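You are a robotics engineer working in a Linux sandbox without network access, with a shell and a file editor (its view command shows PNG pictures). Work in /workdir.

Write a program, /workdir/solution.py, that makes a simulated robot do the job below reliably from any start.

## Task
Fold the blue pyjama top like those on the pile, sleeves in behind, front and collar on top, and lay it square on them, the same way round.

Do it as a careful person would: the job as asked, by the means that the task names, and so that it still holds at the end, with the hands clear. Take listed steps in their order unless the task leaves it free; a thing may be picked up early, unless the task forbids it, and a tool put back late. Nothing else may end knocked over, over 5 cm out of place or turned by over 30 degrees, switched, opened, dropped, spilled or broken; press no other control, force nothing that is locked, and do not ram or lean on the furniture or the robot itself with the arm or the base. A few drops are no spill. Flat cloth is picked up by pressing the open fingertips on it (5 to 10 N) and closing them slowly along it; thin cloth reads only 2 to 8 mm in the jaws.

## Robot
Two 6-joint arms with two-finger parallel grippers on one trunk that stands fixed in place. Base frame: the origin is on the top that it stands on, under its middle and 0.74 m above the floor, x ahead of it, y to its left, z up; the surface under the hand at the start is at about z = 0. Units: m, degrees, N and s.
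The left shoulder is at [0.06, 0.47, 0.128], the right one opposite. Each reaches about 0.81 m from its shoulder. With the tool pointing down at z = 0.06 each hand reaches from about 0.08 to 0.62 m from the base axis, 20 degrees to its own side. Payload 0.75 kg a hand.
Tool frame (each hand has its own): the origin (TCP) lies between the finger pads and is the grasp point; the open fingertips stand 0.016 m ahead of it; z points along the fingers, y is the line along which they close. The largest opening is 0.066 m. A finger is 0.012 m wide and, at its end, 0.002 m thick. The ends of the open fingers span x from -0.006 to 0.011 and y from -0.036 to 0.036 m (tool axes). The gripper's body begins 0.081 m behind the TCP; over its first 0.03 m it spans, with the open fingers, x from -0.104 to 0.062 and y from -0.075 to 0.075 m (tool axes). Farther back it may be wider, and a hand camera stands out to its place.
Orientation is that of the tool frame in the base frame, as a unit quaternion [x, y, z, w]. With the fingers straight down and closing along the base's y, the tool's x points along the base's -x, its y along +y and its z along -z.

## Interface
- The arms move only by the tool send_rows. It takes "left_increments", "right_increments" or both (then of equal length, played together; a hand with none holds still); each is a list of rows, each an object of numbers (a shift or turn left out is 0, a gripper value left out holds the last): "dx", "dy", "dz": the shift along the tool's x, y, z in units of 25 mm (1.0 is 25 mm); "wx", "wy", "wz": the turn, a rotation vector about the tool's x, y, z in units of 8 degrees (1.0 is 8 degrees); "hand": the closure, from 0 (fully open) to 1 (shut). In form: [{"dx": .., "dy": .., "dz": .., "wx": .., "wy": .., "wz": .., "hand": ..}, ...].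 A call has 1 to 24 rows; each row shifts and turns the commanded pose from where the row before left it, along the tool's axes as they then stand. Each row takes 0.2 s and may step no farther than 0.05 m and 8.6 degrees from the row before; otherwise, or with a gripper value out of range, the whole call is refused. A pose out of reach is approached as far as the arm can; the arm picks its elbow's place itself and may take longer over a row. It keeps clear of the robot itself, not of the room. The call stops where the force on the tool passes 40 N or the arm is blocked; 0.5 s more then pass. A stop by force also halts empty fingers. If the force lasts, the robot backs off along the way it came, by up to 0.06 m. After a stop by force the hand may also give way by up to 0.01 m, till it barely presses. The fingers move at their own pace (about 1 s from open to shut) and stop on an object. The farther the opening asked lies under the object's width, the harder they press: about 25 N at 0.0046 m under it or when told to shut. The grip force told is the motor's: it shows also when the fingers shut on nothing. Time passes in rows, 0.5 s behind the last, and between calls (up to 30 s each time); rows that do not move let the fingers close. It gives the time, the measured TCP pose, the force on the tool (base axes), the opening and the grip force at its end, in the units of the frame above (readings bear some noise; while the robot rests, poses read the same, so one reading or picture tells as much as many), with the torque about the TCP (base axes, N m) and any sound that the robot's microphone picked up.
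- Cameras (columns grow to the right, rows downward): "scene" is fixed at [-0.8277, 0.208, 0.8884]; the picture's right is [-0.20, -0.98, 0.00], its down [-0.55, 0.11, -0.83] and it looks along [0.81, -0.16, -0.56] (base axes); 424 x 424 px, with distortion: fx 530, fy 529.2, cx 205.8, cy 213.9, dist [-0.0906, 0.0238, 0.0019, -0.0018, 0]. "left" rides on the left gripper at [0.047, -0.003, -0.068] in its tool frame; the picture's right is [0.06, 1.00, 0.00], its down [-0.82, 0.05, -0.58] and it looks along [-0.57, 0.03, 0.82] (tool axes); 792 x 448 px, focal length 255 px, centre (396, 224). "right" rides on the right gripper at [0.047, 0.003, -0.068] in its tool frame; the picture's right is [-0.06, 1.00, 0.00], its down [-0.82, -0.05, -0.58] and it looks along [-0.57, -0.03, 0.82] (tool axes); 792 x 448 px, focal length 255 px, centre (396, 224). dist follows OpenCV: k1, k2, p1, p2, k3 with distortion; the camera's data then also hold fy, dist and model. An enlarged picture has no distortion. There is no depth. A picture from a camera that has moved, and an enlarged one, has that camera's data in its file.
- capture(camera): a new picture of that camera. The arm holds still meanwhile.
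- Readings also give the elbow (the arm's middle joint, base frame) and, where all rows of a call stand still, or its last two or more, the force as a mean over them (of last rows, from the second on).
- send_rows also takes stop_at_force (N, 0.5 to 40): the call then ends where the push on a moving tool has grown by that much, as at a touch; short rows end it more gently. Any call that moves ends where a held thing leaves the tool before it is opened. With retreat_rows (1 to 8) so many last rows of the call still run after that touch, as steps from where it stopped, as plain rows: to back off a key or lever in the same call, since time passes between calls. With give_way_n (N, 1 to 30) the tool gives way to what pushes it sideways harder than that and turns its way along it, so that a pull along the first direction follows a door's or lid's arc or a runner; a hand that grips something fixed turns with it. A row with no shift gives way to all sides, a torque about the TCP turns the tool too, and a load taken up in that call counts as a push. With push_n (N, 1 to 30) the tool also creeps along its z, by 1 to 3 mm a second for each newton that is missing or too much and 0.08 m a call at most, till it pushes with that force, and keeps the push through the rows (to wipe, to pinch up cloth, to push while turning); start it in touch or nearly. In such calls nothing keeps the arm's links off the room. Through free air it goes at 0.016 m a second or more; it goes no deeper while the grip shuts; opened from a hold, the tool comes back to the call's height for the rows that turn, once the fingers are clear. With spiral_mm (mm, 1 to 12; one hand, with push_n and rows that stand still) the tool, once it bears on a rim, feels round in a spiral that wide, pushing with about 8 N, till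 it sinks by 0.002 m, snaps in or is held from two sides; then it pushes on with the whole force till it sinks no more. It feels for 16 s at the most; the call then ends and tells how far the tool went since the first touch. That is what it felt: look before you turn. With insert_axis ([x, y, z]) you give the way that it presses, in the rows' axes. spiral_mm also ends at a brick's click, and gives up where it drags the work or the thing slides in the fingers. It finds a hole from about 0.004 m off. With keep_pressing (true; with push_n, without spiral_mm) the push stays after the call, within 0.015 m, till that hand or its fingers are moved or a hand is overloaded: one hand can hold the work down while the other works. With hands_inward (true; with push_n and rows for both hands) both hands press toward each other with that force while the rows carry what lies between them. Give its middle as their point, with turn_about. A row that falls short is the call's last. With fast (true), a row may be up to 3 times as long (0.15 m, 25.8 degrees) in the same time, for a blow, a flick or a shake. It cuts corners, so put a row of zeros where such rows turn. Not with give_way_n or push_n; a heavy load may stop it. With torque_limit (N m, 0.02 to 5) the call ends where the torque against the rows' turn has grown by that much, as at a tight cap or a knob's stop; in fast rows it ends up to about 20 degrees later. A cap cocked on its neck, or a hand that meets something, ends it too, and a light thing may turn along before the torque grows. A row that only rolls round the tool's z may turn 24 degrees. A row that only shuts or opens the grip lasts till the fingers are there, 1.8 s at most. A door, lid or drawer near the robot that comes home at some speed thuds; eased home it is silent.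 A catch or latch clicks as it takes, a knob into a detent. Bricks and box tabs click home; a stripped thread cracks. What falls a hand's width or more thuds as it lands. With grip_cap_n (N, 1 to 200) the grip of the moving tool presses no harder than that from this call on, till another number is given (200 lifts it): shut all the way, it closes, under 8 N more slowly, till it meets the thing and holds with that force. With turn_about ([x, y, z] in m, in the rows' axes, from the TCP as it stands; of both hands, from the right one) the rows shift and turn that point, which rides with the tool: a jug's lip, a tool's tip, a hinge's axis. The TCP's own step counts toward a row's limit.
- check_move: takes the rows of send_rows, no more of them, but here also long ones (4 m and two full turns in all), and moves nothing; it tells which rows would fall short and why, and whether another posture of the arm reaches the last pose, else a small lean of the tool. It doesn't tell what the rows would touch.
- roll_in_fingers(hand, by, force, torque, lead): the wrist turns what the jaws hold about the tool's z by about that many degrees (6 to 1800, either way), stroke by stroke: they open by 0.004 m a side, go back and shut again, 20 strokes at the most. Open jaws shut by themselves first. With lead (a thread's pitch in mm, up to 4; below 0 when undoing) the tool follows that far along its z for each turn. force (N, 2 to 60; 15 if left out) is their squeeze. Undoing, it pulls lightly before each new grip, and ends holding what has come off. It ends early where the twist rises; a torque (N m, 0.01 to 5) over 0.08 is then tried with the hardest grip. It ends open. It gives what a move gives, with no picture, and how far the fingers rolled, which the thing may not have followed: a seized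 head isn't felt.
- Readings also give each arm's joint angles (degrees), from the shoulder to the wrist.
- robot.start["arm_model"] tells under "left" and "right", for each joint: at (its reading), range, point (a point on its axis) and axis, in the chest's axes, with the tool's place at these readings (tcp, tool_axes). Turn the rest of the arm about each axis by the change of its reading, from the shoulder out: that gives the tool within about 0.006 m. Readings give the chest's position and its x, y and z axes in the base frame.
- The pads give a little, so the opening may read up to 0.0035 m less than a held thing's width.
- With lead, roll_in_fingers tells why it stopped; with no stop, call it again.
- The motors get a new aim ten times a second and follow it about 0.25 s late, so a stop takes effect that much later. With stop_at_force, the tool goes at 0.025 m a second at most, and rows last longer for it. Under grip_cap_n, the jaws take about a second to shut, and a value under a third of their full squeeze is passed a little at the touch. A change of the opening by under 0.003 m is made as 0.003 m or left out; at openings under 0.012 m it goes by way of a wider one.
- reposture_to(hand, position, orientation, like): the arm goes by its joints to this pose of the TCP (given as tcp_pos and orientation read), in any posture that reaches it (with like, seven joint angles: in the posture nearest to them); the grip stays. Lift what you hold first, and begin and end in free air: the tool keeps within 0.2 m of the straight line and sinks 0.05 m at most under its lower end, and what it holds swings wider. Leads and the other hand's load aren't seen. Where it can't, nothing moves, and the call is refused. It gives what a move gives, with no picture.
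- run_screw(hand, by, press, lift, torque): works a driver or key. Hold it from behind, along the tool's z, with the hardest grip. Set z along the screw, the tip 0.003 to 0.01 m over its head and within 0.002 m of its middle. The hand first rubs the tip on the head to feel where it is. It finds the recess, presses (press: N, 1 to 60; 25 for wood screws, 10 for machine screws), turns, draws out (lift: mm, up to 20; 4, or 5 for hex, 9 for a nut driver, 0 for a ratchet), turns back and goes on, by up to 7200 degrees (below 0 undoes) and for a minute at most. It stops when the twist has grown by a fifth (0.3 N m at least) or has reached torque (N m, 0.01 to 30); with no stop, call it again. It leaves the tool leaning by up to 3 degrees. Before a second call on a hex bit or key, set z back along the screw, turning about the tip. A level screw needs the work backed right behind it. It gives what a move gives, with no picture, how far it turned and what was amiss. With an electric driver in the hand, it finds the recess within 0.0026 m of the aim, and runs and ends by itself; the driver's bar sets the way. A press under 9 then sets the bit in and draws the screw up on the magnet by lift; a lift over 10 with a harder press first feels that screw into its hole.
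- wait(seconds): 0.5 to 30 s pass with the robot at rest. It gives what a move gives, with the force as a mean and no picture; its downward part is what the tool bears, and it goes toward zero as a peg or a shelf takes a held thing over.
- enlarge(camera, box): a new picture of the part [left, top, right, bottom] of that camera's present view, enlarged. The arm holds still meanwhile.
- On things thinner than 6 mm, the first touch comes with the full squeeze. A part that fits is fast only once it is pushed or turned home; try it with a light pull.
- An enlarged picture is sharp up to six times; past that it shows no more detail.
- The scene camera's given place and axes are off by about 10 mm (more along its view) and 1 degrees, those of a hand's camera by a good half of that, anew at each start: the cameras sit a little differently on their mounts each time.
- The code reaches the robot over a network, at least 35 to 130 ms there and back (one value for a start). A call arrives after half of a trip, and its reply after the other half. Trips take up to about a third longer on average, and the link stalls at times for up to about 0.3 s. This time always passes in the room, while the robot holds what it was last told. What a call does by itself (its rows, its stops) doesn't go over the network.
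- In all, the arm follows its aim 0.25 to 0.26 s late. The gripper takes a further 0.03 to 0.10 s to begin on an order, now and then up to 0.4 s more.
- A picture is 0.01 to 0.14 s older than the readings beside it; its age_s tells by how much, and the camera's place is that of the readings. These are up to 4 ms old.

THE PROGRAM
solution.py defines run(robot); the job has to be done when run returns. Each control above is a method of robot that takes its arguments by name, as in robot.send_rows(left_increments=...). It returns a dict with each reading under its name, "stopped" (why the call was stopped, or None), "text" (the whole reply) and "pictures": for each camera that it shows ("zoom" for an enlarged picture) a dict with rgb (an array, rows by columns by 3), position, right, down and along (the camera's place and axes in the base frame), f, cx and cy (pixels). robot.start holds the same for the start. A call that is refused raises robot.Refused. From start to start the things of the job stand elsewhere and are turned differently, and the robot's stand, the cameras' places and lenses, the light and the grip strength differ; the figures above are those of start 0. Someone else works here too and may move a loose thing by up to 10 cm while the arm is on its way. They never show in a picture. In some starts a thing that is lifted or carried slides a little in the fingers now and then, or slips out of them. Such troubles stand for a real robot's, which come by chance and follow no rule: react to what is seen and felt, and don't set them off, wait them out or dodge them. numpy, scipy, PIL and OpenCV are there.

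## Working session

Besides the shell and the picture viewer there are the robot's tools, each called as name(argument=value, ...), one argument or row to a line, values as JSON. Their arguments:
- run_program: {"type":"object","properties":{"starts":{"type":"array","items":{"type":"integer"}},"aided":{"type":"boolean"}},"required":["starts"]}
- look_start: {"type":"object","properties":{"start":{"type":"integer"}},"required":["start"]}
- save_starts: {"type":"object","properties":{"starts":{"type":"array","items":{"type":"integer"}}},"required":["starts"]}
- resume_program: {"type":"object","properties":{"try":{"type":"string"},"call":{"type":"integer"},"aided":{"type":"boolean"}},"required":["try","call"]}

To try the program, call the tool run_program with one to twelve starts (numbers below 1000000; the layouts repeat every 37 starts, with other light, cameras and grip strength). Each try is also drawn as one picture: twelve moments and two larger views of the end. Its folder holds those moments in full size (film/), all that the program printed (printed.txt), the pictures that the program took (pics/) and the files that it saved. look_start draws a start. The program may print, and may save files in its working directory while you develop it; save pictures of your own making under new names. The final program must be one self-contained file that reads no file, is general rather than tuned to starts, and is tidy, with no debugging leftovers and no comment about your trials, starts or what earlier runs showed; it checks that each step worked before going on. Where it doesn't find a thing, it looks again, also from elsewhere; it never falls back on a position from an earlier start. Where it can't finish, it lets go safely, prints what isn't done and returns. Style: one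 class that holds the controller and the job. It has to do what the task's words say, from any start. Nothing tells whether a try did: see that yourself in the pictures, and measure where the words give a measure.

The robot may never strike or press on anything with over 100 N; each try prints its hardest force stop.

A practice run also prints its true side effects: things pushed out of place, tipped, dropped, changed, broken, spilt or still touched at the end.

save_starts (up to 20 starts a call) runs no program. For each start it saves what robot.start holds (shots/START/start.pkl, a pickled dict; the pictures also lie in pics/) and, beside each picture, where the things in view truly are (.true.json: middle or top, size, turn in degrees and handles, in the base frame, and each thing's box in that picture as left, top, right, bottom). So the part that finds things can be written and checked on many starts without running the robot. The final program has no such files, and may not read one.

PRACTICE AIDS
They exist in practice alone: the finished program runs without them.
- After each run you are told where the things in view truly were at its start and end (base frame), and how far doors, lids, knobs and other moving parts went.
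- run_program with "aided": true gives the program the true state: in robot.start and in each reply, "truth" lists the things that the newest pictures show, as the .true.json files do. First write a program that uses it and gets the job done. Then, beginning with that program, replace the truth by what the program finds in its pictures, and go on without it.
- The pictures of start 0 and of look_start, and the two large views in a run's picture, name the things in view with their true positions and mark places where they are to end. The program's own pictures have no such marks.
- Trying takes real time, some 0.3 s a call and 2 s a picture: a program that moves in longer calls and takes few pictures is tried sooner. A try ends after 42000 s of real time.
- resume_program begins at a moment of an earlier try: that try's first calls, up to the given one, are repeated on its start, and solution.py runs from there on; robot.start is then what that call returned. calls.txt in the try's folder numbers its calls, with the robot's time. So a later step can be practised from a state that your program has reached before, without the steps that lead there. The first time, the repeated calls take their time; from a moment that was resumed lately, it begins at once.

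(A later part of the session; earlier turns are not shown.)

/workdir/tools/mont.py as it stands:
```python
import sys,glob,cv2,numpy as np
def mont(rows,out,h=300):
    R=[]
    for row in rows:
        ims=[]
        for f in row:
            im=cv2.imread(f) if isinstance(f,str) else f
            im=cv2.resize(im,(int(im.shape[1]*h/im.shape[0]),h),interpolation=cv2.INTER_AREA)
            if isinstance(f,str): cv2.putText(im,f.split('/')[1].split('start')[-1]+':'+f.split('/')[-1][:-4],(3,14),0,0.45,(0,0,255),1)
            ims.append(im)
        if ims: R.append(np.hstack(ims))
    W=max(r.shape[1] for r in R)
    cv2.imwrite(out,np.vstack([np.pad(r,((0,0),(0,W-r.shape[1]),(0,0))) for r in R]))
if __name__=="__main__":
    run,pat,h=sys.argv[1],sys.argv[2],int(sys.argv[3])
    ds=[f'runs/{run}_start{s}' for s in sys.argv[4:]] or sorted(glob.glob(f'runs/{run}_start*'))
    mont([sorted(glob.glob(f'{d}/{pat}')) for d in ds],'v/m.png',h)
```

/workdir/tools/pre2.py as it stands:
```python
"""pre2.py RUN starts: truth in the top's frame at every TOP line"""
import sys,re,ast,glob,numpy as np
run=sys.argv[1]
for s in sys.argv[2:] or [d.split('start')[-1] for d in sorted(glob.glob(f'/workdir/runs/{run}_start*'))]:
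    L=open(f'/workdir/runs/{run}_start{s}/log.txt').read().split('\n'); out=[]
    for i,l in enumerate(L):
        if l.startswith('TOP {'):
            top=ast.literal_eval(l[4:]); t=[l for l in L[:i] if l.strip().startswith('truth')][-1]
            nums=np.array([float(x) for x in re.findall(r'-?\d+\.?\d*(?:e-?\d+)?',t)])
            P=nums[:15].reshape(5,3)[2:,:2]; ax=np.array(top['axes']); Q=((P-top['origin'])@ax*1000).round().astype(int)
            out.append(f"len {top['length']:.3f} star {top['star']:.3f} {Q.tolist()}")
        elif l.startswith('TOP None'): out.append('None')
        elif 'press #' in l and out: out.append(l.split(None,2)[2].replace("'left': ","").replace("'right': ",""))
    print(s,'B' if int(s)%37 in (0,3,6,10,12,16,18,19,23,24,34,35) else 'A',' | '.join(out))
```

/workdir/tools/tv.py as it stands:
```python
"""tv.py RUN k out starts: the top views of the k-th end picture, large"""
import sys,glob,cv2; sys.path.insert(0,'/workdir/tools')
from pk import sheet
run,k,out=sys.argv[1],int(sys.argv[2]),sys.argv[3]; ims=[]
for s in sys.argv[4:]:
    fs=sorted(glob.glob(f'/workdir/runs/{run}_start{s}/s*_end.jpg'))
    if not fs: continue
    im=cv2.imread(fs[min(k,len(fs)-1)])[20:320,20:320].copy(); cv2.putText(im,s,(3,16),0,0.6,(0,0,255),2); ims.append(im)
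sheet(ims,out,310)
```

```bash
cd /workdir; python3 tools/tv.py 027 0 out 226 231 232 269 223 255 225 240 227 263 238 246; python3 tools/tv.py 027 1 a 226 231 232 269 223 255 225 240 227 263 238 246; python3 tools/pre2.py 027; for s in 226 231 232 269 223 255 225 227 263 238 246; do echo "$s $(grep 'RESULT' runs/027_start$s/log.txt | sed -n '1p' | cut -c8-165)"; grep -E "sides|TUCK|NEAT|!!" runs/027_start$s/log.txt | cut -c1-90; done
```

```text
223 A len 0.236 star 0.063 [[127, -162], [136, 160], [169, 0]] | 31 {2.2, 5.0} | len 0.204 star 0.090 [[133, -154], [135, 155], [169, -2]] | 45 {6.6, 3.5}
225 B len 0.236 star 0.062 [[126, -165], [134, 160], [170, -6]] | 31 {3.1, 1.9} | len 0.196 star 0.089 [[136, -156], [142, 148], [174, -5]] | 45 {6.7, 4.6}
226 A len 0.236 star 0.062 [[125, -159], [136, 159], [170, 0]] | 36 {4.1, 3.8} | len 0.198 star 0.091 [[139, -157], [154, 161], [189, 0]] | 45 {8.1, 4.3}
227 A len 0.236 star 0.063 [[139, -156], [147, 161], [181, 2]] | 36 {3.2, 3.8} | len 0.202 star 0.091 [[148, -152], [165, 157], [197, 2]] | 45 {4.6, 6.7}
231 A len 0.234 star 0.062 [[131, -160], [141, 160], [174, 1]] | 31 {5.5, 5.7} | len 0.230 star 0.061 [[129, -158], [139, 162], [169, -4]] | 31 {5.2, 3.1} | len 0.202 star 0.088 [[144, -159], [154, 154], [186, 0]] | 45 {8.7, 4.8}
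232 B len 0.236 star 0.062 [[133, -163], [133, 160], [174, 0]] | 36 {3.2, 4.0} | len 0.200 star 0.090 [[150, -158], [156, 157], [194, -8]] | 45 {6.5, 6.7}
238 B len 0.232 star 0.059 [[126, -163], [133, 160], [169, -1]] | 36 {4.6, 4.2} | len 0.196 star 0.088 [[143, -156], [149, 160], [195, -1]] | 45 {5.0, 5.3}
240 B len 0.232 star 0.061 [[132, -167], [138, 156], [173, -6]] | 36 {3.2, 4.9} | None | 66 {4.3, 4.6} | None | 66 {8.1, 2.3} | None | 66 {5.8, 2.6} | None
246 B len 0.236 star 0.063 [[129, -169], [132, 155], [170, -6]] | 31 {3.5, 4.7} | len 0.200 star 0.089 [[148, -163], [151, 152], [193, -8]] | 45 {4.7, 5.5}
255 A len 0.222 star 0.068 [[120, -160], [126, 154], [158, -6]] | 36 {4.0, 3.0} | len 0.202 star 0.088 [[130, -160], [142, 157], [177, -8]] | 45 {7.2, 6.6}
263 A len 0.232 star 0.060 [[122, -160], [134, 159], [167, 0]] | 31 {3.0, 6.6} | len 0.198 star 0.088 [[133, -160], [153, 162], [189, -3]] | 45 {7.0, 5.0}
269 B len 0.234 star 0.060 [[126, -163], [129, 159], [168, -1]] | 31 {5.4, 6.4} | len 0.196 star 0.089 [[139, -159], [154, 160], [185, -5]] | 45 {3.8, 3.8}
226 corners [[-82, -91], [93, -99], [104, 91], [-91, 105]] own [[-65, -49], [14, -57], [61, 54], [-45, 77], [9, 97]] centre [[-3, -16]] 0.068 top 0.098 open 0.22 
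   sides [(56, 106, 99), (42, 113, 98), (-8, 101, 99), (6, 105, 92)] pile [  0.261   0.204
TUCK [3.    0.006 0.105 0.092]
   sides [(56, 106, 99), (42, 113, 98), (-8, 101, 99), (-20, 96, 87)] pile [  0.261   0.20
NEAT True
231 corners [[-71, -109], [93, -93], [84, 102], [-98, 82]] own [[-57, -31], [37, -52], [52, 48], [-45, 71], [2, 89]] centre [[1, -23]] 0.066 top 0.092 open 0.22 p
   sides [(32, 101, 96), (-56, 100, 94), (-50, 99, 93), (-44, 113, 104)] pile [  0.257   0
TUCK [ 3.    -0.044  0.113  0.104]
   sides [(42, 103, 96), (-62, 103, 98), (-48, 96, 91), (-2, 106, 98)] pile [  0.255   0.1
TUCK [ 3.    -0.002  0.106  0.098]
   sides [(40, 103, 96), (-66, 104, 98), (-46, 96, 91), (-32, 103, 96)] pile [  0.255   0.
NEAT True
232 corners [[-93, 97], [-64, -92], [102, -90], [101, 96]] own [[-16, 7], [52, -68], [65, 55], [-44, 85], [10, 97]] centre [[11, -13]] 0.067 top 0.093 open 0.21 p
   sides [(46, 113, 105), (38, 110, 98), (-80, 96, 74), (-20, 104, 93)] pile [ 0.271 -0.22
TUCK [ 3.    -0.02   0.104  0.093]
   sides [(50, 113, 105), (36, 110, 97), (-76, 96, 74), (32, 95, 92)] pile [ 0.271 -0.225 
NEAT False
269 corners [[-76, -99], [100, -92], [104, 89], [-94, 95]] own [[6, 32], [52, -47], [70, 50], [-51, 73], [10, 87]] centre [[10, -19]] 0.066 top 0.097 open 0.23 pi
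   sides [(-54, 120, 115), (42, 102, 93), (-66, 99, 84), (16, 116, 103)] pile [ 0.275 -0.2
TUCK [3.    0.016 0.116 0.103]
   sides [(-34, 118, 114), (48, 108, 100), (-74, 100, 84), (12, 109, 98)] pile [ 0.275 -0.
TUCK [3.    0.012 0.109 0.098]
   sides [(-38, 117, 113), (46, 110, 102), (-76, 100, 84), (22, 108, 96)] pile [ 0.275 -0.
TUCK [3.    0.022 0.108 0.096]
   sides [(-36, 119, 114), (46, 110, 101), (-76, 100, 84), (20, 109, 97)] pile [ 0.275 -0.
TUCK [3.    0.02  0.109 0.097]
   sides [(-34, 118, 113), (48, 110, 102), (-76, 100, 84), (20, 109, 97)] pile [ 0.275 -0.
NEAT True
223 corners [[-111, 87], [-80, -100], [103, -101], [100, 92]] own [[-35, -66], [13, -59], [46, 21], [-67, 51], [0, 66]] centre [[-3, -29]] 0.065 top 0.102 open 0.
   sides [(-58, 109, 97), (-80, 101, 92), (-34, 109, 101), (-20, 133, 106)] pile [   0.261
TUCK [ 3.    -0.02   0.133  0.105]
   sides [(-50, 109, 99), (-80, 109, 100), (-48, 108, 97), (-18, 128, 98)] pile [   0.261 
TUCK [ 3.    -0.018  0.128  0.098]
   sides [(-50, 110, 101), (-84, 115, 106), (-48, 106, 96), (-16, 124, 92)] pile [   0.26 
TUCK [ 3.    -0.016  0.124  0.092]
   sides [(-42, 111, 102), (-80, 121, 112), (-56, 106, 94), (-18, 120, 87)] pile [   0.26 
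TUCK [ 3.    -0.018  0.12   0.087]
   sides [(-34, 111, 102), (-80, 125, 118), (-64, 105, 94), (-22, 118, 81)] pile [   0.26 
NEAT False
255 corners [[-103, 101], [-73, -92], [101, -100], [106, 98]] own [[-23, 14], [49, -63], [58, 48], [-73, 75], [14, 89]] centre [[4, -15]] 0.066 top 0.094 open 0.2
   sides [(40, 110, 107), (76, 107, 99), (-64, 107, 95), (-28, 115, 92)] pile [   0.229   
TUCK [ 3.    -0.028  0.115  0.092]
   sides [(46, 110, 107), (76, 107, 99), (-64, 107, 95), (-20, 111, 93)] pile [   0.229   
TUCK [ 3.    -0.02   0.111  0.093]
   sides [(38, 111, 107), (76, 107, 99), (-66, 107, 94), (-22, 111, 92)] pile [   0.229   
TUCK [ 3.    -0.022  0.111  0.092]
   sides [(46, 110, 107), (70, 106, 99), (-68, 107, 95), (-24, 115, 92)] pile [   0.229   
TUCK [ 3.    -0.024  0.115  0.092]
   sides [(46, 110, 107), (76, 107, 99), (-64, 107, 95), (-20, 111, 92)] pile [   0.229   
NEAT False
225 corners [[-86, 96], [-67, -87], [98, -90], [96, 91]] own [[-6, 43], [49, -62], [66, 50], [-56, 47], [-6, 82]] centre [[6, -7]] 0.07 top 0.098 open 0.2 pile [ 
   sides [(-48, 109, 102), (48, 105, 90), (-48, 94, 79), (-34, 94, 86)] pile [ 0.266 -0.19
NEAT True
227 corners [[-112, 74], [-84, -115], [96, -101], [102, 89]] own [[-48, -34], [17, -69], [67, 48], [-97, 46], [2, 81]] centre [[-3, -31]] 0.066 top 0.097 open 0.2
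   sides [(-4, 108, 105), (-78, 97, 88), (-14, 115, 110), (-36, 111, 97)] pile [   0.236  
TUCK [ 3.    -0.036  0.111  0.097]
   sides [(-2, 108, 105), (-74, 97, 88), (-14, 116, 109), (-82, 107, 94)] pile [   0.236  
TUCK [ 3.    -0.082  0.107  0.094]
   sides [(-2, 109, 105), (-70, 95, 88), (-10, 115, 109), (-10, 97, 94)] pile [   0.236   
NEAT True
263 corners [[-108, 68], [-80, -113], [106, -96], [91, 96]] own [[-53, -44], [27, -6], [48, 35], [-66, 52], [5, 88]] centre [[-1, -26]] 0.067 top 0.093 open 0.23 
   sides [(-50, 110, 102), (-68, 102, 91), (-22, 108, 104), (-56, 115, 94)] pile [   0.258
TUCK [ 3.    -0.056  0.115  0.094]
   sides [(-52, 110, 102), (-68, 102, 91), (-8, 108, 105), (-54, 102, 93)] pile [   0.258 
TUCK [ 3.    -0.054  0.102  0.093]
   sides [(-48, 110, 102), (-62, 103, 90), (-8, 108, 106), (-10, 95, 92)] pile [   0.258  
NEAT True
238 corners [[-102, 71], [-45, -114], [101, -101], [99, 92]] own [[-44, 56], [40, -78], [65, 49], [-46, 72], [7, 94]] centre [[8, -14]] 0.067 top 0.101 open 0.22 
   sides [(28, 116, 111), (38, 103, 90), (-62, 96, 72), (-36, 109, 93)] pile [ 0.262 -0.20
TUCK [ 3.    -0.036  0.109  0.093]
   sides [(-52, 117, 112), (38, 103, 91), (-62, 96, 72), (76, 99, 91)] pile [ 0.262 -0.205
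NEAT False
246 corners [[-99, 57], [-49, -122], [119, -87], [90, 98]] own [[-36, -38], [54, -79], [57, 51], [-36, 52], [-2, 86]] centre [[13, -30]] 0.066 top 0.095 open 0.22
   sides [(-78, 130, 109), (-46, 103, 85), (-56, 95, 75), (-26, 125, 110)] pile [ 0.26  -0
TUCK [ 3.    -0.026  0.125  0.105]
   sides [(-76, 129, 109), (-46, 103, 85), (-56, 95, 74), (12, 115, 107)] pile [ 0.26  -0.
TUCK [ 0.    -0.076  0.129  0.105]
   sides [(-72, 123, 108), (-46, 103, 85), (-56, 95, 75), (12, 115, 107)] pile [ 0.26  -0.
NEAT False
```

View /workdir/v/out.png

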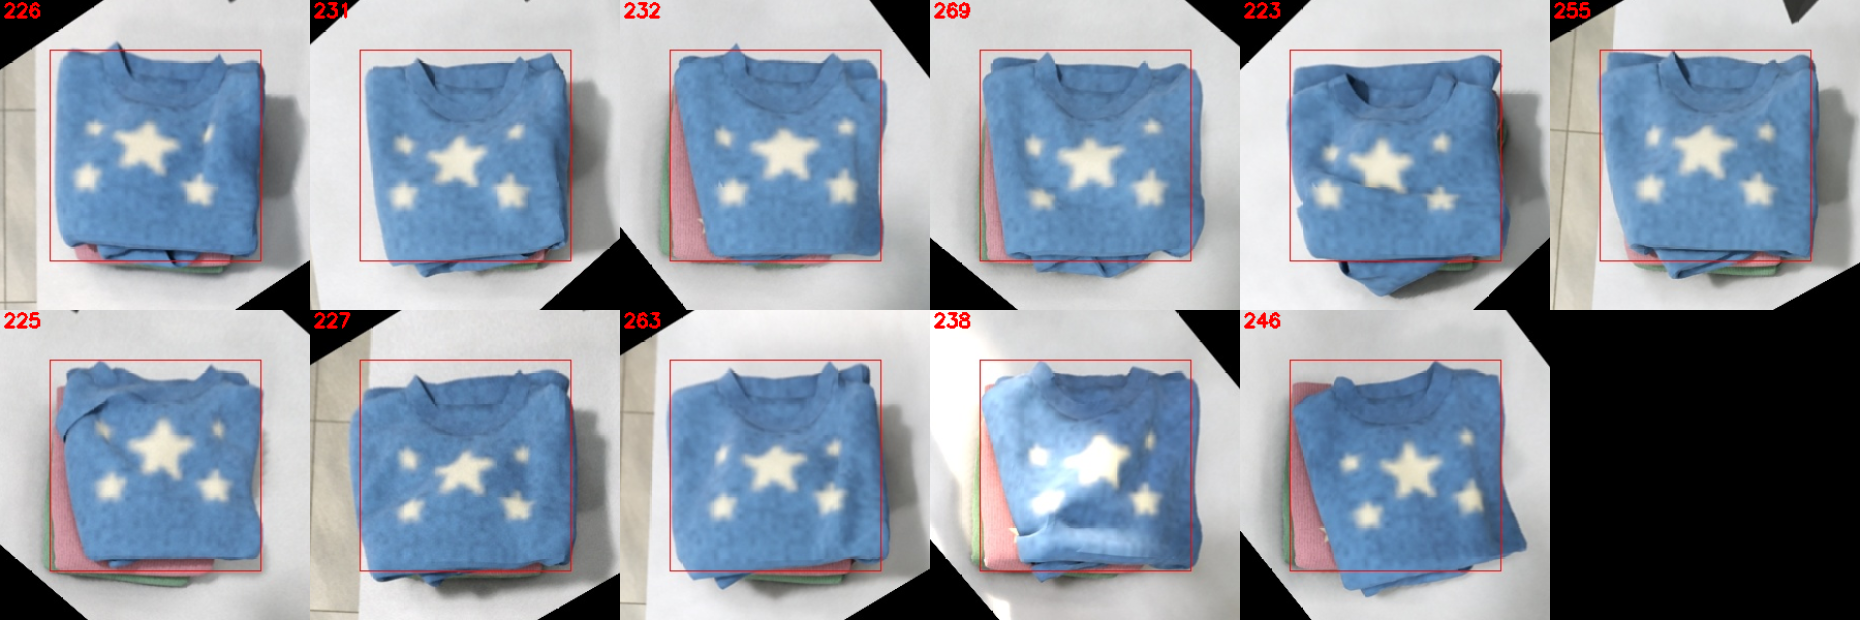

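View /workdir/v/a.png

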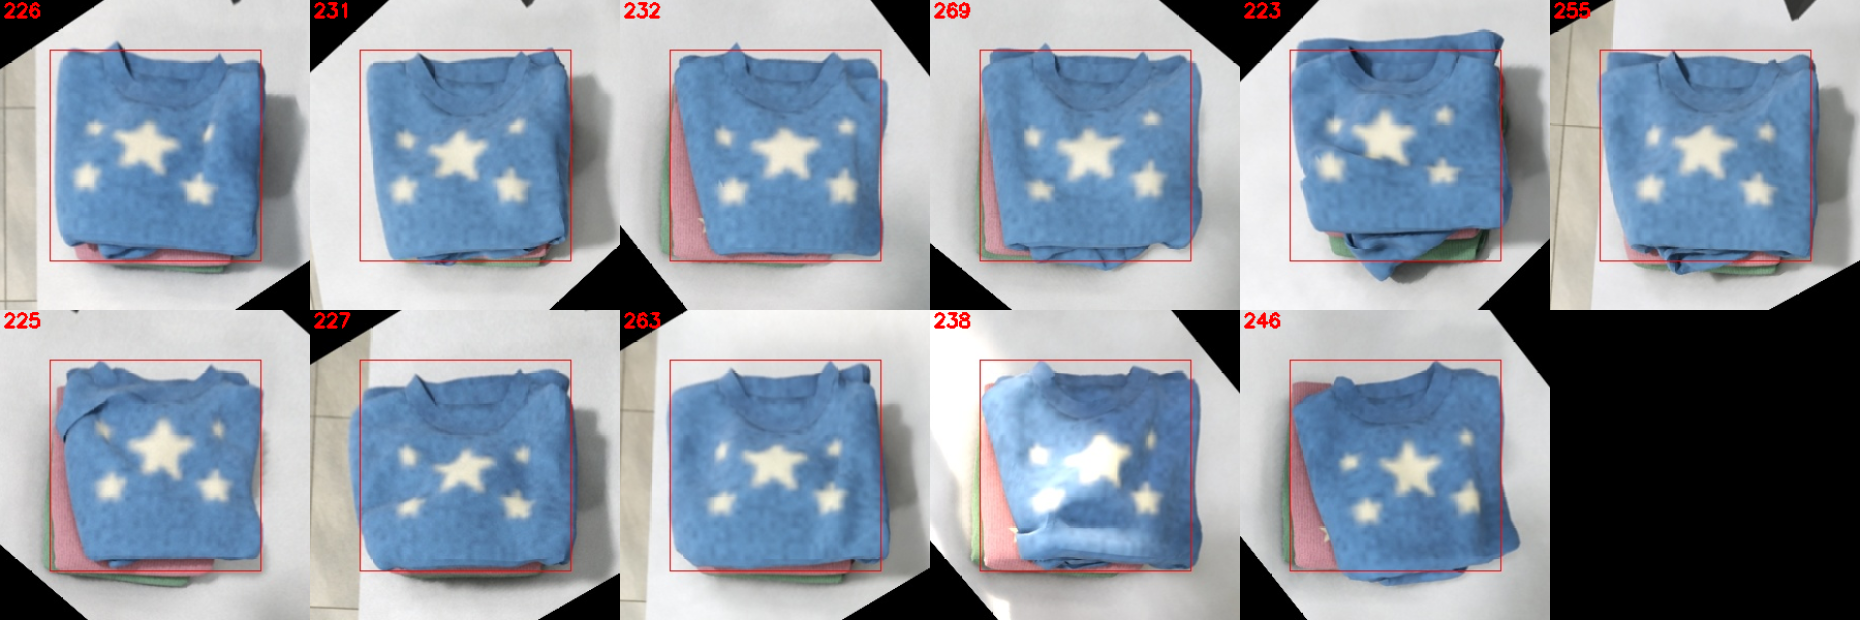

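```bash
cd /workdir && ls -l --time-style=full-iso runs/027_start240/log.txt runs/027_start255/log.txt runs/027_start255/solution.py; python3 tools/pk.py 027 'heap*,L*,A*' 300 out 240 231; grep -vE "carry|truth" runs/027_start240/log.txt | tail -40 | cut -c1-220 | head -34
```

```text
-rw-r--r-- 1 agent agent  8969 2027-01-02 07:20:44.264414048 +0000 runs/027_start240/log.txt
-rw-r--r-- 1 agent agent 14787 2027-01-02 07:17:56.704421206 +0000 runs/027_start255/log.txt
-rw-r--r-- 1 agent agent 79423 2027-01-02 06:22:38.757890596 +0000 runs/027_start255/solution.py
      press #190 66 {'left': 17.1, 'right': 16.5}
[pinch True] #191 t=198.7 wall=454 | l [0.095 0.278 0.016] e[ 0. -0. -0.] F[-1.1, 0.1, 0.3] g3.2 | r [0.205 0.08  0.019] e[ 0. -0.  0.] F[-1.6, -4.1, 0.0] g4.3
[stretch True] #197 t=206.3 wall=814 | l [0.321 0.461 0.418] e[ 1. -1. -2.] F[1.0, -1.5, -2.7] g2.9 | r [ 0.32  -0.237  0.423] e[ 0. -5.  3.] F[3.7, 5.9, 3.1] g4.1
[L] #209 t=221.0 wall=1078 | l [0.305 0.437 0.34 ] e[ 2.  1. -1.] F[3.9, -1.4, 4.8] g65.5 | r [ 0.3   -0.084  0.363] e[-2. -0.  5.] F[-2.0, -5.2, -4.5] g66.1
TOP {'origin': [0.24, 0.168], 'axes': [[0.999, -0.037], [0.037, 0.999]], 'length': 0.232, 'star': 0.061}
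      press #213 36 {'left': 3.2, 'right': 4.9}
[pinch True] #213 t=233.1 wall=1341 | l [0.375 0.257 0.017] e[-2.  1.  1.] F[-1.1, 0.3, 7.0] g3.2 | r [0.378 0.081 0.022] e[-2.  3. -1.] F[5.9, 9.1, 7.4] g4.9
[A] #224 t=248.8 wall=1613 | l [0.302 0.437 0.342] e[-0.  1.  0.] F[5.0, -0.7, 5.1] g66.1 | r [ 0.303 -0.086  0.364] e[-0. -2.  5.] F[-4.6, -7.2, -6.2] g66.1
TOP None
[heap] #232 t=254.6 wall=1620 | l [0.3   0.487 0.344] e[-1.  3.  2.] F[4.3, -0.3, 4.6] g66.1 | r [ 0.302 -0.142  0.428] e[-0. -1.  1.] F[-0.9, -0.2, -3.5] g66.1
      press #236 66 {'left': 4.3, 'right': 4.6}
[pinch True] #236 t=265.3 wall=1794 | l [0.316 0.405 0.013] e[-2.  1.  3.] F[-4.5, 5.8, 13.7] g4.3 | r [ 0.304 -0.077  0.02 ] e[-1.  4.  2.] F[0.5, 0.2, 5.6] g4.6
[stretch True] #242 t=275.0 wall=2094 | l [0.319 0.463 0.421] e[-1.  1.  1.] F[-0.7, -2.3, -4.8] g4.1 | r [ 0.318 -0.231  0.425] e[-2.  1.  5.] F[3.0, 3.9, 4.8] g4.1
[L] #254 t=289.7 wall=2350 | l [0.303 0.436 0.342] e[1. 0. 1.] F[4.3, -1.8, 5.4] g66.1 | r [ 0.302 -0.085  0.363] e[-1. -1.  5.] F[-1.3, -5.1, -2.6] g65.8
TOP None
[heap] #262 t=295.6 wall=2359 | l [0.306 0.414 0.339] e[ 3. -1. -2.] F[5.7, -0.8, 5.8] g66.1 | r [ 0.304 -0.116  0.39 ] e[1. 0. 2.] F[-6.0, -6.9, -8.8] g65.8
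      press #266 66 {'left': 8.1, 'right': 2.3}
[pinch True] #266 t=308.5 wall=2733 | l [0.261 0.421 0.018] e[-1.  1.  4.] F[0.8, -1.8, 6.4] g8.1 | r [ 0.473 -0.096  0.018] e[-1.  1. -1.] F[1.8, 1.6, 6.1] g2.3
[stretch True] #272 t=316.1 wall=2944 | l [0.319 0.46  0.426] e[-1. -2.  6.] F[3.1, -5.9, 3.3] g7.2 | r [ 0.32  -0.228  0.425] e[-0.  4.  5.] F[4.3, 8.1, 4.5] g2.3
[L] #284 t=331.4 wall=3113 | l [0.303 0.437 0.345] e[1. 1. 3.] F[4.5, -1.8, 4.9] g66.1 | r [ 0.302 -0.085  0.362] e[-1. -1.  4.] F[-3.5, -5.9, -4.4] g65.8
TOP None
[heap] #292 t=337.5 wall=3121 | l [0.304 0.399 0.344] e[2. 1. 2.] F[5.3, -1.1, 6.1] g66.1 | r [ 0.302 -0.093  0.358] e[-1. -1.  4.] F[-2.9, -4.7, -4.2] g65.8
      press #296 66 {'left': 5.8, 'right': 2.6}
[pinch True] #296 t=350.6 wall=3257 | l [0.371 0.443 0.013] e[-3.  2.  2.] F[-1.4, 1.7, 8.0] g5.8 | r [ 0.125 -0.101  0.023] e[ 4. -1.  3.] F[1.8, 0.5, 7.1] g2.6
[stretch True] #302 t=359.6 wall=3351 | l [0.317 0.465 0.422] e[-3.  3.  2.] F[-1.8, -1.9, -4.7] g5.5 | r [ 0.322 -0.232  0.428] e[2. 0. 8.] F[3.4, 4.6, 4.4] g2.6
[L] #314 t=374.7 wall=3440 | l [0.306 0.442 0.344] e[3. 5. 2.] F[4.5, -1.7, 6.1] g65.8 | r [ 0.303 -0.084  0.365] e[ 0. -1.  6.] F[-4.7, -7.6, -8.2] g66.1
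TOP None
Traceback (most recent call last):
  File "solution.py", line 1383, in run
    experiment(f)
    ~~~~~~~~~~^^^
  File "solution.py", line 1442, in experiment
    print("NEAT", f.fold())
                  ~~~~~~^^
```

View /workdir/v/out.png

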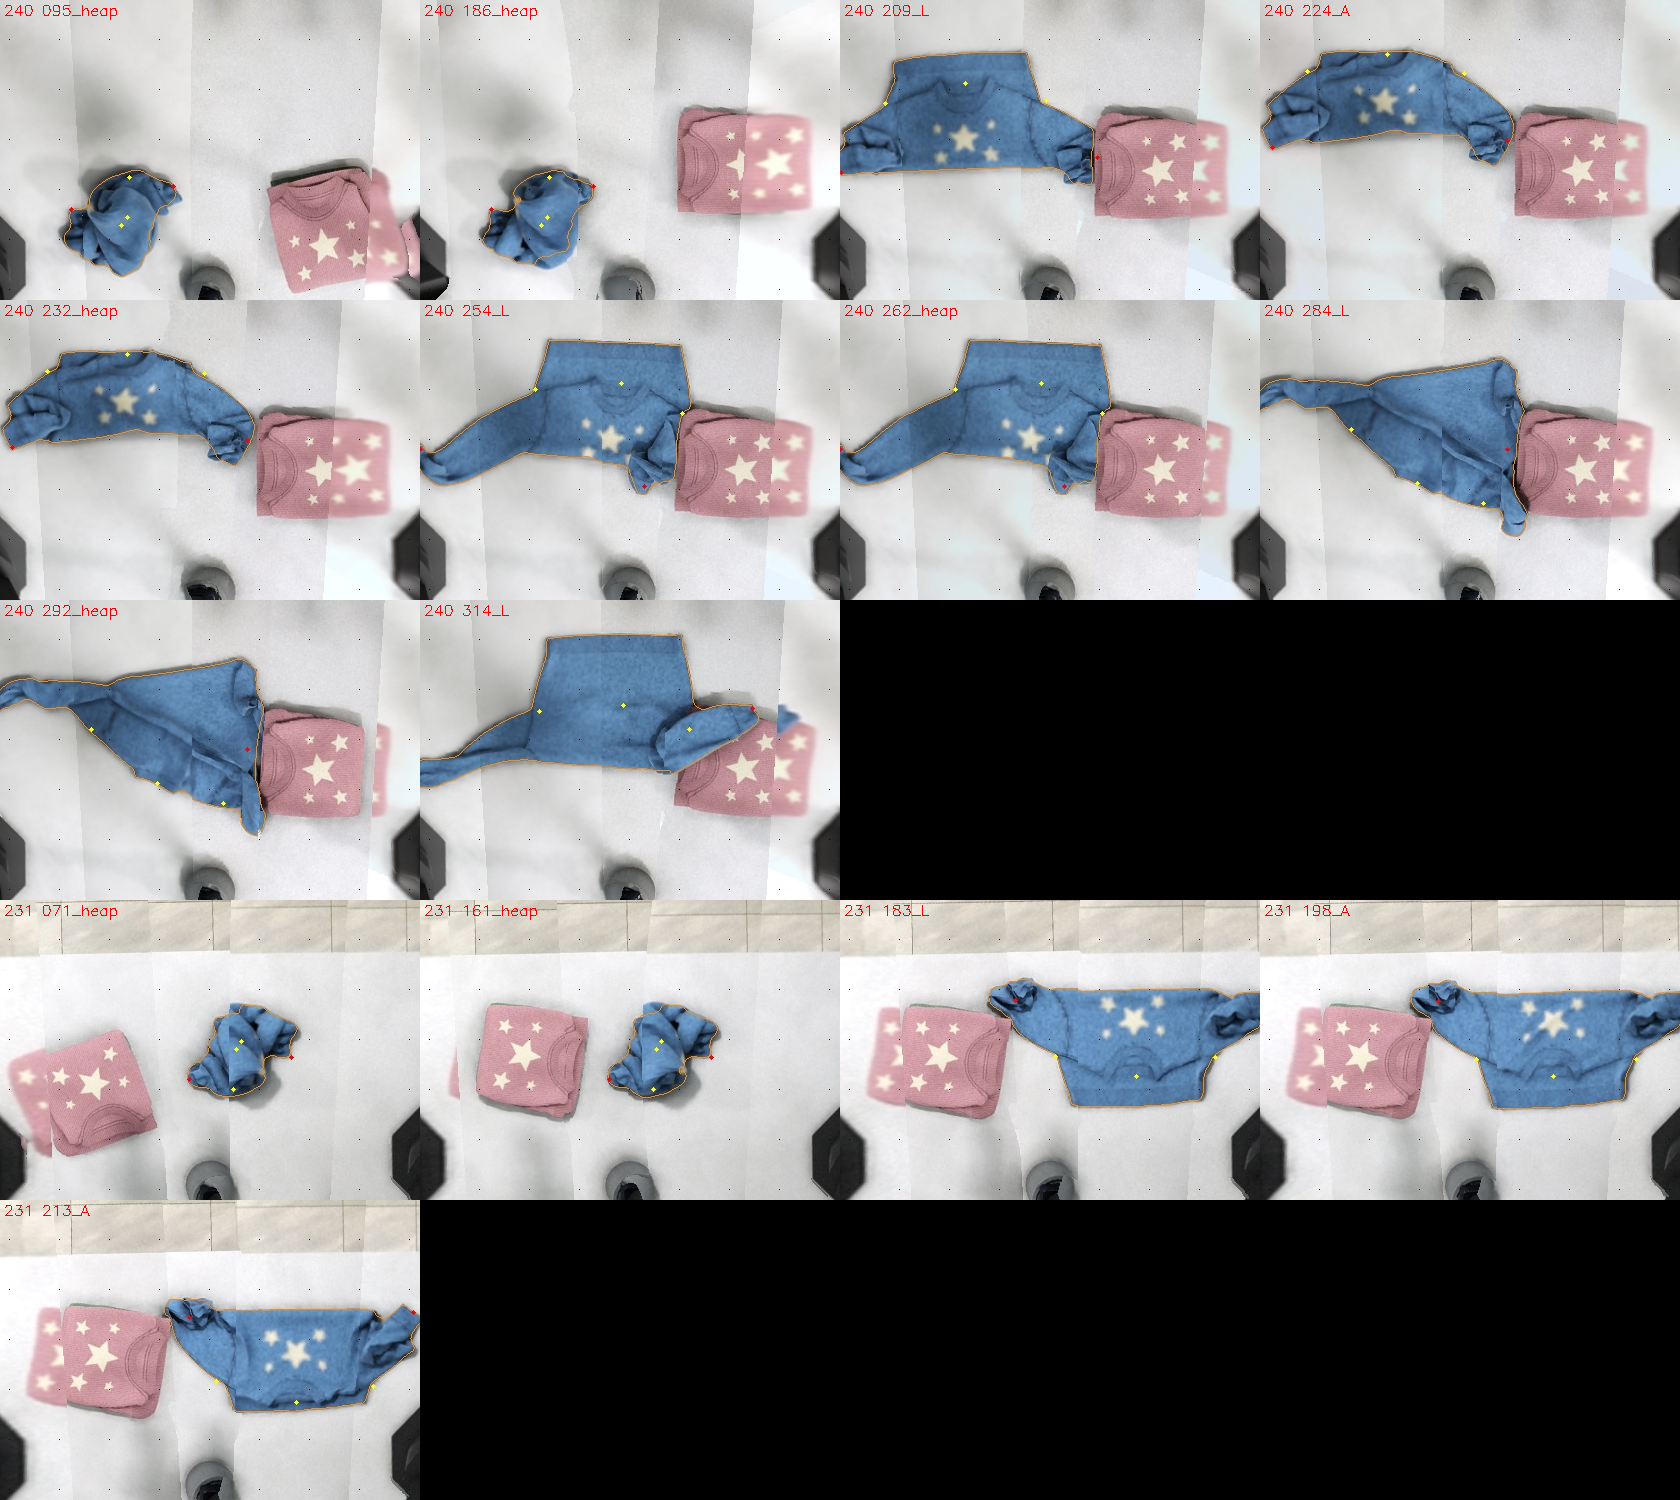

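```bash
cd /workdir && grep -A12 -m1 "^TOP" runs/027_start231/log.txt | cut -c1-260; sed -n '184,200p' runs/027_start231/calls.txt; sed -n '209,222p' runs/027_start240/calls.txt; grep -A1 -E "^\[(L|A)\]" runs/027_start240/log.txt | head -6 | cut -c1-260; for s in 226 231 223 255 227 263 232 269 225 238 246; do echo $s; grep 'in pile' runs/027_start$s/log.txt | cut -c16-; done
```

```text
TOP {'origin': [0.4, -0.168], 'axes': [[-1.0, 0.022], [-0.022, -1.0]], 'length': 0.234, 'star': 0.062}
      press #187 31 {'left': 5.5, 'right': 5.7}
[pinch True] #187 t=214.6 wall=1574 | l [ 0.261 -0.079  0.022] e[ 1.  1. -0.] F[1.1, -0.4, 7.5] g5.5 | r [ 0.264 -0.257  0.019] e[1. 1. 2.] F[1.1, 1.6, 6.8] g5.7
   #188 send_rows []: stopped in row 4 (right hand): the held thing left the tool; the commanded pose is now the measured one
[A] #198 t=225.1 wall=1657 | l [0.307 0.208 0.34 ] e[ 2.  2. -1.] F[3.8, -5.9, 4.7] g65.7 | r [ 0.304 -0.206  0.343] e[1. 0. 1.] F[-4.6, -5.0, -6.7] g65.9
      truth [[0.373, -0.436, 0.005], [0.375, 0.063, 0.045], [0.26, -0.013, 0.004], [0.261, -0.333, 0.009]] [0.225, -0.168, 0.006] 0.053 [[0.397, 0.105, 0.006], [0.162, -0.044, 0.009], [0.178, -0.313, 0.002], [0.388, -0.433, 0.008]]
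TOP {'origin': [0.394, -0.166], 'axes': [[-0.999, 0.035], [-0.035, -0.999]], 'length': 0.23, 'star': 0.061}
      press #202 31 {'left': 5.2, 'right': 3.1}
[pinch True] #202 t=237.4 wall=1904 | l [ 0.257 -0.079  0.022] e[ 2. -2. -0.] F[0.2, 0.9, 7.9] g5.2 | r [ 0.26  -0.256  0.019] e[-1.  2.  1.] F[-0.8, -0.4, 8.5] g3.1
[A] #213 t=248.3 wall=2028 | l [0.304 0.206 0.336] e[ 0.  1. -4.] F[5.2, -6.1, 6.2] g65.9 | r [ 0.299 -0.208  0.348] e[-3. -1.  5.] F[-4.2, -5.5, -7.2] g65.9
      truth [[0.354, -0.408, 0.005], [0.344, 0.039, 0.045], [0.216, -0.014, 0.003], [0.206, -0.327, 0.005]] [0.174, -0.173, 0.011] 0.052 [[0.338, -0.432, 0.006], [0.359, 0.093, 0.024], [0.156, -0.045, 0.008], [0.169, -0.315, 0.002]]
TOP {'origin': [0.36, -0.173], 'axes': [[-1.0, 0.0], [-0.0, -1.0]], 'length': 0.202, 'star': 0.088}
spot [  0.259   0.203 173.741] [  0.257   0.197 172.   ]
184 205.7 s send_rows
185 206.8 s send_rows
186 207.6 s send_rows
187 214.6 s send_rows
188 216.4 s send_rows
189 217.8 s send_rows
190 219.0 s send_rows
191 221.2 s send_rows
192 222.3 s wait
193 222.3 s capture
194 222.5 s capture
195 224.1 s send_rows
196 225.1 s wait
197 225.2 s capture
198 225.4 s capture
199 228.4 s send_rows
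200 229.6 s send_rows
209 221.3 s capture
210 224.0 s send_rows
211 225.1 s send_rows
212 225.9 s send_rows
213 233.1 s send_rows
214 235.1 s send_rows
215 240.9 s send_rows
216 242.1 s send_rows
217 245.0 s send_rows
218 246.0 s wait
219 246.1 s capture
220 246.3 s capture
221 247.8 s send_rows
222 248.8 s wait
[L] #209 t=221.0 wall=1078 | l [0.305 0.437 0.34 ] e[ 2.  1. -1.] F[3.9, -1.4, 4.8] g65.5 | r [ 0.3   -0.084  0.363] e[-2. -0.  5.] F[-2.0, -5.2, -4.5] g66.1
      truth [[0.234, 0.416, 0.006], [0.263, -0.096, 0.034], [0.378, 0.006, 0.002], [0.372, 0.329, 0.005]] [0.413, 0.168, 0.006] 0.044 [[0.218, -0.089, 0.007], [0.478, 0.038, 0.003], [0.459, 0.311, 0.002], [0.233, 0.415, 0.003]]
--
[A] #224 t=248.8 wall=1613 | l [0.302 0.437 0.342] e[-0.  1.  0.] F[5.0, -0.7, 5.1] g66.1 | r [ 0.303 -0.086  0.364] e[-0. -2.  5.] F[-4.6, -7.2, -6.2] g66.1
      truth [[0.285, 0.394, 0.006], [0.298, -0.075, 0.033], [0.432, 0.01, 0.012], [0.437, 0.324, 0.006]] [0.47, 0.164, 0.006] 0.044 [[0.255, -0.058, 0.007], [0.362, -0.081, 0.001], [0.478, 0.297, 0.002], [0.283, 0.392, 0.003]]
--
226
hands [[34, -26], [22, 125]] cuffs/shoulders/neck [[-65, -76], [-15, -48], [44, 104], [1, 92], [26, 123]] z [79, 262, 551, 340, 505]
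hands [[95, -31], [91, 126]] cuffs/shoulders/neck [[-66, -49], [58, -10], [107, 106], [77, 106], [79, 138]] z [57, 133, 415, 206, 374]
hands [[-138, -75], [-120, 76]] cuffs/shoulders/neck [[-66, -49], [14, -57], [-107, 54], [-46, 75], [-135, 97]] z [56, 57, 200, 53, 163]
hands [[-20, -79], [-14, 72]] cuffs/shoulders/neck [[-66, -49], [14, -57], [-10, 54], [-45, 77], [-40, 94]] z [55, 57, 155, 53, 117]
hands [[89, -80], [84, 72]] cuffs/shoulders/neck [[-65, -49], [14, -57], [63, 54], [-44, 77], [9, 97]] z [56, 57, 54, 53, 58]
231
hands [[26, -22], [15, 118]] cuffs/shoulders/neck [[-57, -28], [1, -55], [51, 92], [3, 94], [-2, 123]] z [76, 264, 553, 344, 507]
hands [[89, -26], [81, 120]] cuffs/shoulders/neck [[-58, -30], [68, -43], [107, 102], [70, 92], [70, 130]] z [56, 134, 409, 206, 368]
hands [[-144, -75], [-128, 69]] cuffs/shoulders/neck [[-58, -30], [36, -53], [-108, 51], [-45, 71], [-140, 89]] z [57, 59, 199, 53, 162]
hands [[-26, -77], [-21, 64]] cuffs/shoulders/neck [[-58, -31], [37, -52], [-7, 47], [-45, 71], [-41, 87]] z [56, 59, 149, 53, 117]
hands [[83, -74], [77, 71]] cuffs/shoulders/neck [[-57, -31], [37, -52], [56, 48], [-45, 71], [1, 90]] z [55, 57, 53, 53, 59]
223
hands [[34, -34], [23, 117]] cuffs/shoulders/neck [[-24, -64], [-16, -50], [21, 82], [-13, 81], [7, 109]] z [75, 275, 543, 342, 508]
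hands [[95, -35], [82, 118]] cuffs/shoulders/neck [[-36, -66], [45, -51], [95, 77], [71, 65], [72, 107]] z [58, 146, 398, 200, 363]
hands [[-137, -78], [-125, 76]] cuffs/shoulders/neck [[-35, -67], [10, -56], [-121, 28], [-64, 52], [-146, 72]] z [56, 54, 189, 53, 155]
hands [[-20, -85], [-15, 69]] cuffs/shoulders/neck [[-35, -66], [12, -59], [-19, 20], [-68, 51], [-59, 62]] z [55, 56, 145, 53, 118]
hands [[88, -84], [83, 73]] cuffs/shoulders/neck [[-35, -66], [13, -59], [47, 22], [-67, 51], [-2, 67]] z [55, 55, 63, 53, 63]
255
hands [[36, -28], [21, 121]] cuffs/shoulders/neck [[-62, -30], [11, -50], [33, 101], [11, 101], [11, 117]] z [75, 263, 545, 355, 520]
hands [[99, -29], [89, 121]] cuffs/shoulders/neck [[-22, 14], [82, -53], [97, 102], [58, 94], [72, 129]] z [60, 132, 402, 209, 375]
hands [[-136, -76], [-120, 74]] cuffs/shoulders/neck [[-23, 14], [50, -63], [-119, 49], [-67, 74], [-142, 89]] z [58, 54, 193, 53, 168]
hands [[-19, -78], [-13, 69]] cuffs/shoulders/neck [[-23, 14], [49, -62], [-8, 44], [-74, 75], [-40, 84]] z [58, 54, 148, 53, 119]
hands [[91, -79], [87, 72]] cuffs/shoulders/neck [[-22, 14], [49, -63], [61, 48], [-73, 75], [14, 89]] z [58, 53, 54, 53, 58]
227
hands [[24, -35], [12, 116]] cuffs/shoulders/neck [[-75, -32], [-2, -61], [36, 106], [-1, 83], [12, 121]] z [85, 281, 547, 349, 508]
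hands [[88, -35], [77, 118]] cuffs/shoulders/neck [[-50, -34], [64, -43], [103, 105], [71, 88], [77, 131]] z [58, 151, 416, 211, 373]
hands [[-147, -81], [-131, 66]] cuffs/shoulders/neck [[-49, -34], [13, -71], [-113, 47], [-76, 46], [-145, 82]] z [55, 70, 196, 53, 155]
hands [[-30, -86], [-23, 64]] cuffs/shoulders/neck [[-50, -35], [13, -70], [-5, 40], [-98, 45], [-59, 77]] z [55, 69, 153, 52, 117]
hands [[80, -84], [77, 68]] cuffs/shoulders/neck [[-48, -34], [18, -69], [68, 48], [-97, 46], [6, 83]] z [55, 66, 53, 53, 60]
263
hands [[34, -26], [19, 123]] cuffs/shoulders/neck [[-44, -75], [9, 5], [44, 95], [7, 97], [-3, 123]] z [80, 280, 549, 349, 512]
hands [[96, -28], [84, 123]] cuffs/shoulders/neck [[-55, -45], [81, 8], [102, 95], [69, 92], [69, 132]] z [57, 151, 405, 210, 375]
hands [[-139, -73], [-125, 73]] cuffs/shoulders/neck [[-55, -45], [23, -6], [-108, 35], [-67, 52], [-148, 82]] z [55, 81, 190, 53, 160]
hands [[-20, -76], [-18, 69]] cuffs/shoulders/neck [[-55, -45], [19, -5], [-4, 31], [-67, 52], [-43, 81]] z [55, 84, 143, 53, 115]
hands [[90, -78], [81, 76]] cuffs/shoulders/neck [[-53, -44], [29, -5], [52, 37], [-66, 53], [6, 90]] z [55, 67, 55, 53, 60]
232
hands [[2, 125], [4, -34]] cuffs/shoulders/neck [[-20, 11], [38, -47], [37, 103], [18, 114], [26, 137]] z [56, 287, 570, 328, 499]
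hands [[67, 124], [76, -33]] cuffs/shoulders/neck [[-16, 7], [66, -41], [106, 108], [64, 118], [84, 141]] z [57, 143, 427, 195, 365]
hands [[-138, 80], [-147, -77]] cuffs/shoulders/neck [[-17, 7], [54, -68], [-108, 61], [-44, 87], [-143, 95]] z [56, 53, 204, 53, 159]
hands [[-29, 75], [-29, -83]] cuffs/shoulders/neck [[-17, 7], [54, -68], [-6, 56], [-44, 87], [-36, 93]] z [56, 53, 166, 53, 127]
hands [[73, 71], [82, -84]] cuffs/shoulders/neck [[-16, 7], [53, -68], [67, 55], [-44, 86], [12, 95]] z [56, 53, 58, 53, 59]
269
hands [[6, 124], [13, -35]] cuffs/shoulders/neck [[-6, 39], [38, -35], [37, 100], [21, 112], [21, 134]] z [57, 279, 563, 325, 498]
hands [[68, 120], [78, -35]] cuffs/shoulders/neck [[7, 32], [94, -38], [106, 99], [92, 102], [87, 130]] z [60, 144, 428, 196, 368]
hands [[-139, 79], [-142, -79]] cuffs/shoulders/neck [[6, 32], [50, -50], [-107, 53], [-50, 73], [-131, 92]] z [57, 61, 207, 53, 161]
hands [[-27, 73], [-25, -84]] cuffs/shoulders/neck [[6, 32], [50, -50], [-5, 49], [-51, 73], [-40, 86]] z [57, 62, 171, 53, 130]
hands [[73, 75], [86, -85]] cuffs/shoulders/neck [[6, 32], [53, -48], [70, 50], [-51, 72], [10, 87]] z [56, 56, 53, 53, 59]
225
hands [[3, 125], [8, -30]] cuffs/shoulders/neck [[-15, 47], [38, -51], [29, 97], [6, 117], [30, 129]] z [57, 279, 576, 329, 497]
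hands [[71, 126], [76, -30]] cuffs/shoulders/neck [[-6, 43], [91, -46], [97, 101], [66, 121], [97, 130]] z [59, 143, 441, 205, 370]
hands [[-133, 81], [-143, -73]] cuffs/shoulders/neck [[-6, 43], [50, -63], [-115, 56], [-59, 51], [-127, 89]] z [58, 53, 219, 66, 157]
hands [[-22, 79], [-23, -78]] cuffs/shoulders/neck [[-6, 43], [50, -63], [-12, 53], [-60, 49], [-56, 86]] z [57, 53, 175, 63, 122]
hands [[77, 74], [85, -78]] cuffs/shoulders/neck [[-5, 43], [50, -63], [74, 49], [-55, 47], [-3, 83]] z [57, 53, 64, 61, 69]
238
hands [[5, 122], [13, -34]] cuffs/shoulders/neck [[-44, 61], [32, -53], [35, 103], [24, 133], [32, 145]] z [56, 285, 567, 330, 500]
hands [[71, 123], [82, -34]] cuffs/shoulders/neck [[-44, 58], [88, -50], [103, 104], [76, 127], [87, 148]] z [59, 149, 427, 199, 368]
hands [[-131, 76], [-140, -81]] cuffs/shoulders/neck [[-44, 56], [40, -78], [-106, 45], [-46, 72], [-146, 90]] z [55, 54, 193, 56, 142]
hands [[-21, 74], [-21, -84]] cuffs/shoulders/neck [[-44, 56], [39, -79], [1, 46], [-47, 72], [-47, 92]] z [55, 54, 156, 56, 113]
hands [[78, 71], [89, -84]] cuffs/shoulders/neck [[-44, 56], [40, -78], [68, 49], [-46, 72], [9, 93]] z [54, 54, 58, 54, 57]
246
hands [[5, 123], [11, -29]] cuffs/shoulders/neck [[-41, -28], [34, -60], [30, 96], [22, 103], [35, 130]] z [58, 283, 564, 328, 498]
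hands [[71, 126], [83, -29]] cuffs/shoulders/neck [[-36, -37], [91, -51], [96, 101], [76, 110], [90, 138]] z [62, 141, 426, 201, 369]
hands [[-131, 75], [-138, -78]] cuffs/shoulders/neck [[-37, -39], [52, -79], [-118, 46], [-35, 51], [-138, 80]] z [57, 53, 185, 53, 139]
hands [[-23, 74], [-19, -81]] cuffs/shoulders/neck [[-37, -39], [52, -78], [-12, 49], [-37, 51], [-48, 80]] z [56, 54, 154, 53, 109]
hands [[75, 76], [92, -79]] cuffs/shoulders/neck [[-36, -38], [54, -79], [58, 52], [-36, 52], [0, 86]] z [55, 53, 55, 53, 57]
```

```bash
cd /workdir && python3 tools/pk.py 027 'z0,z1,z2,z3,z4' 370 out 232 246 223 255
```

```text
(no output)
```

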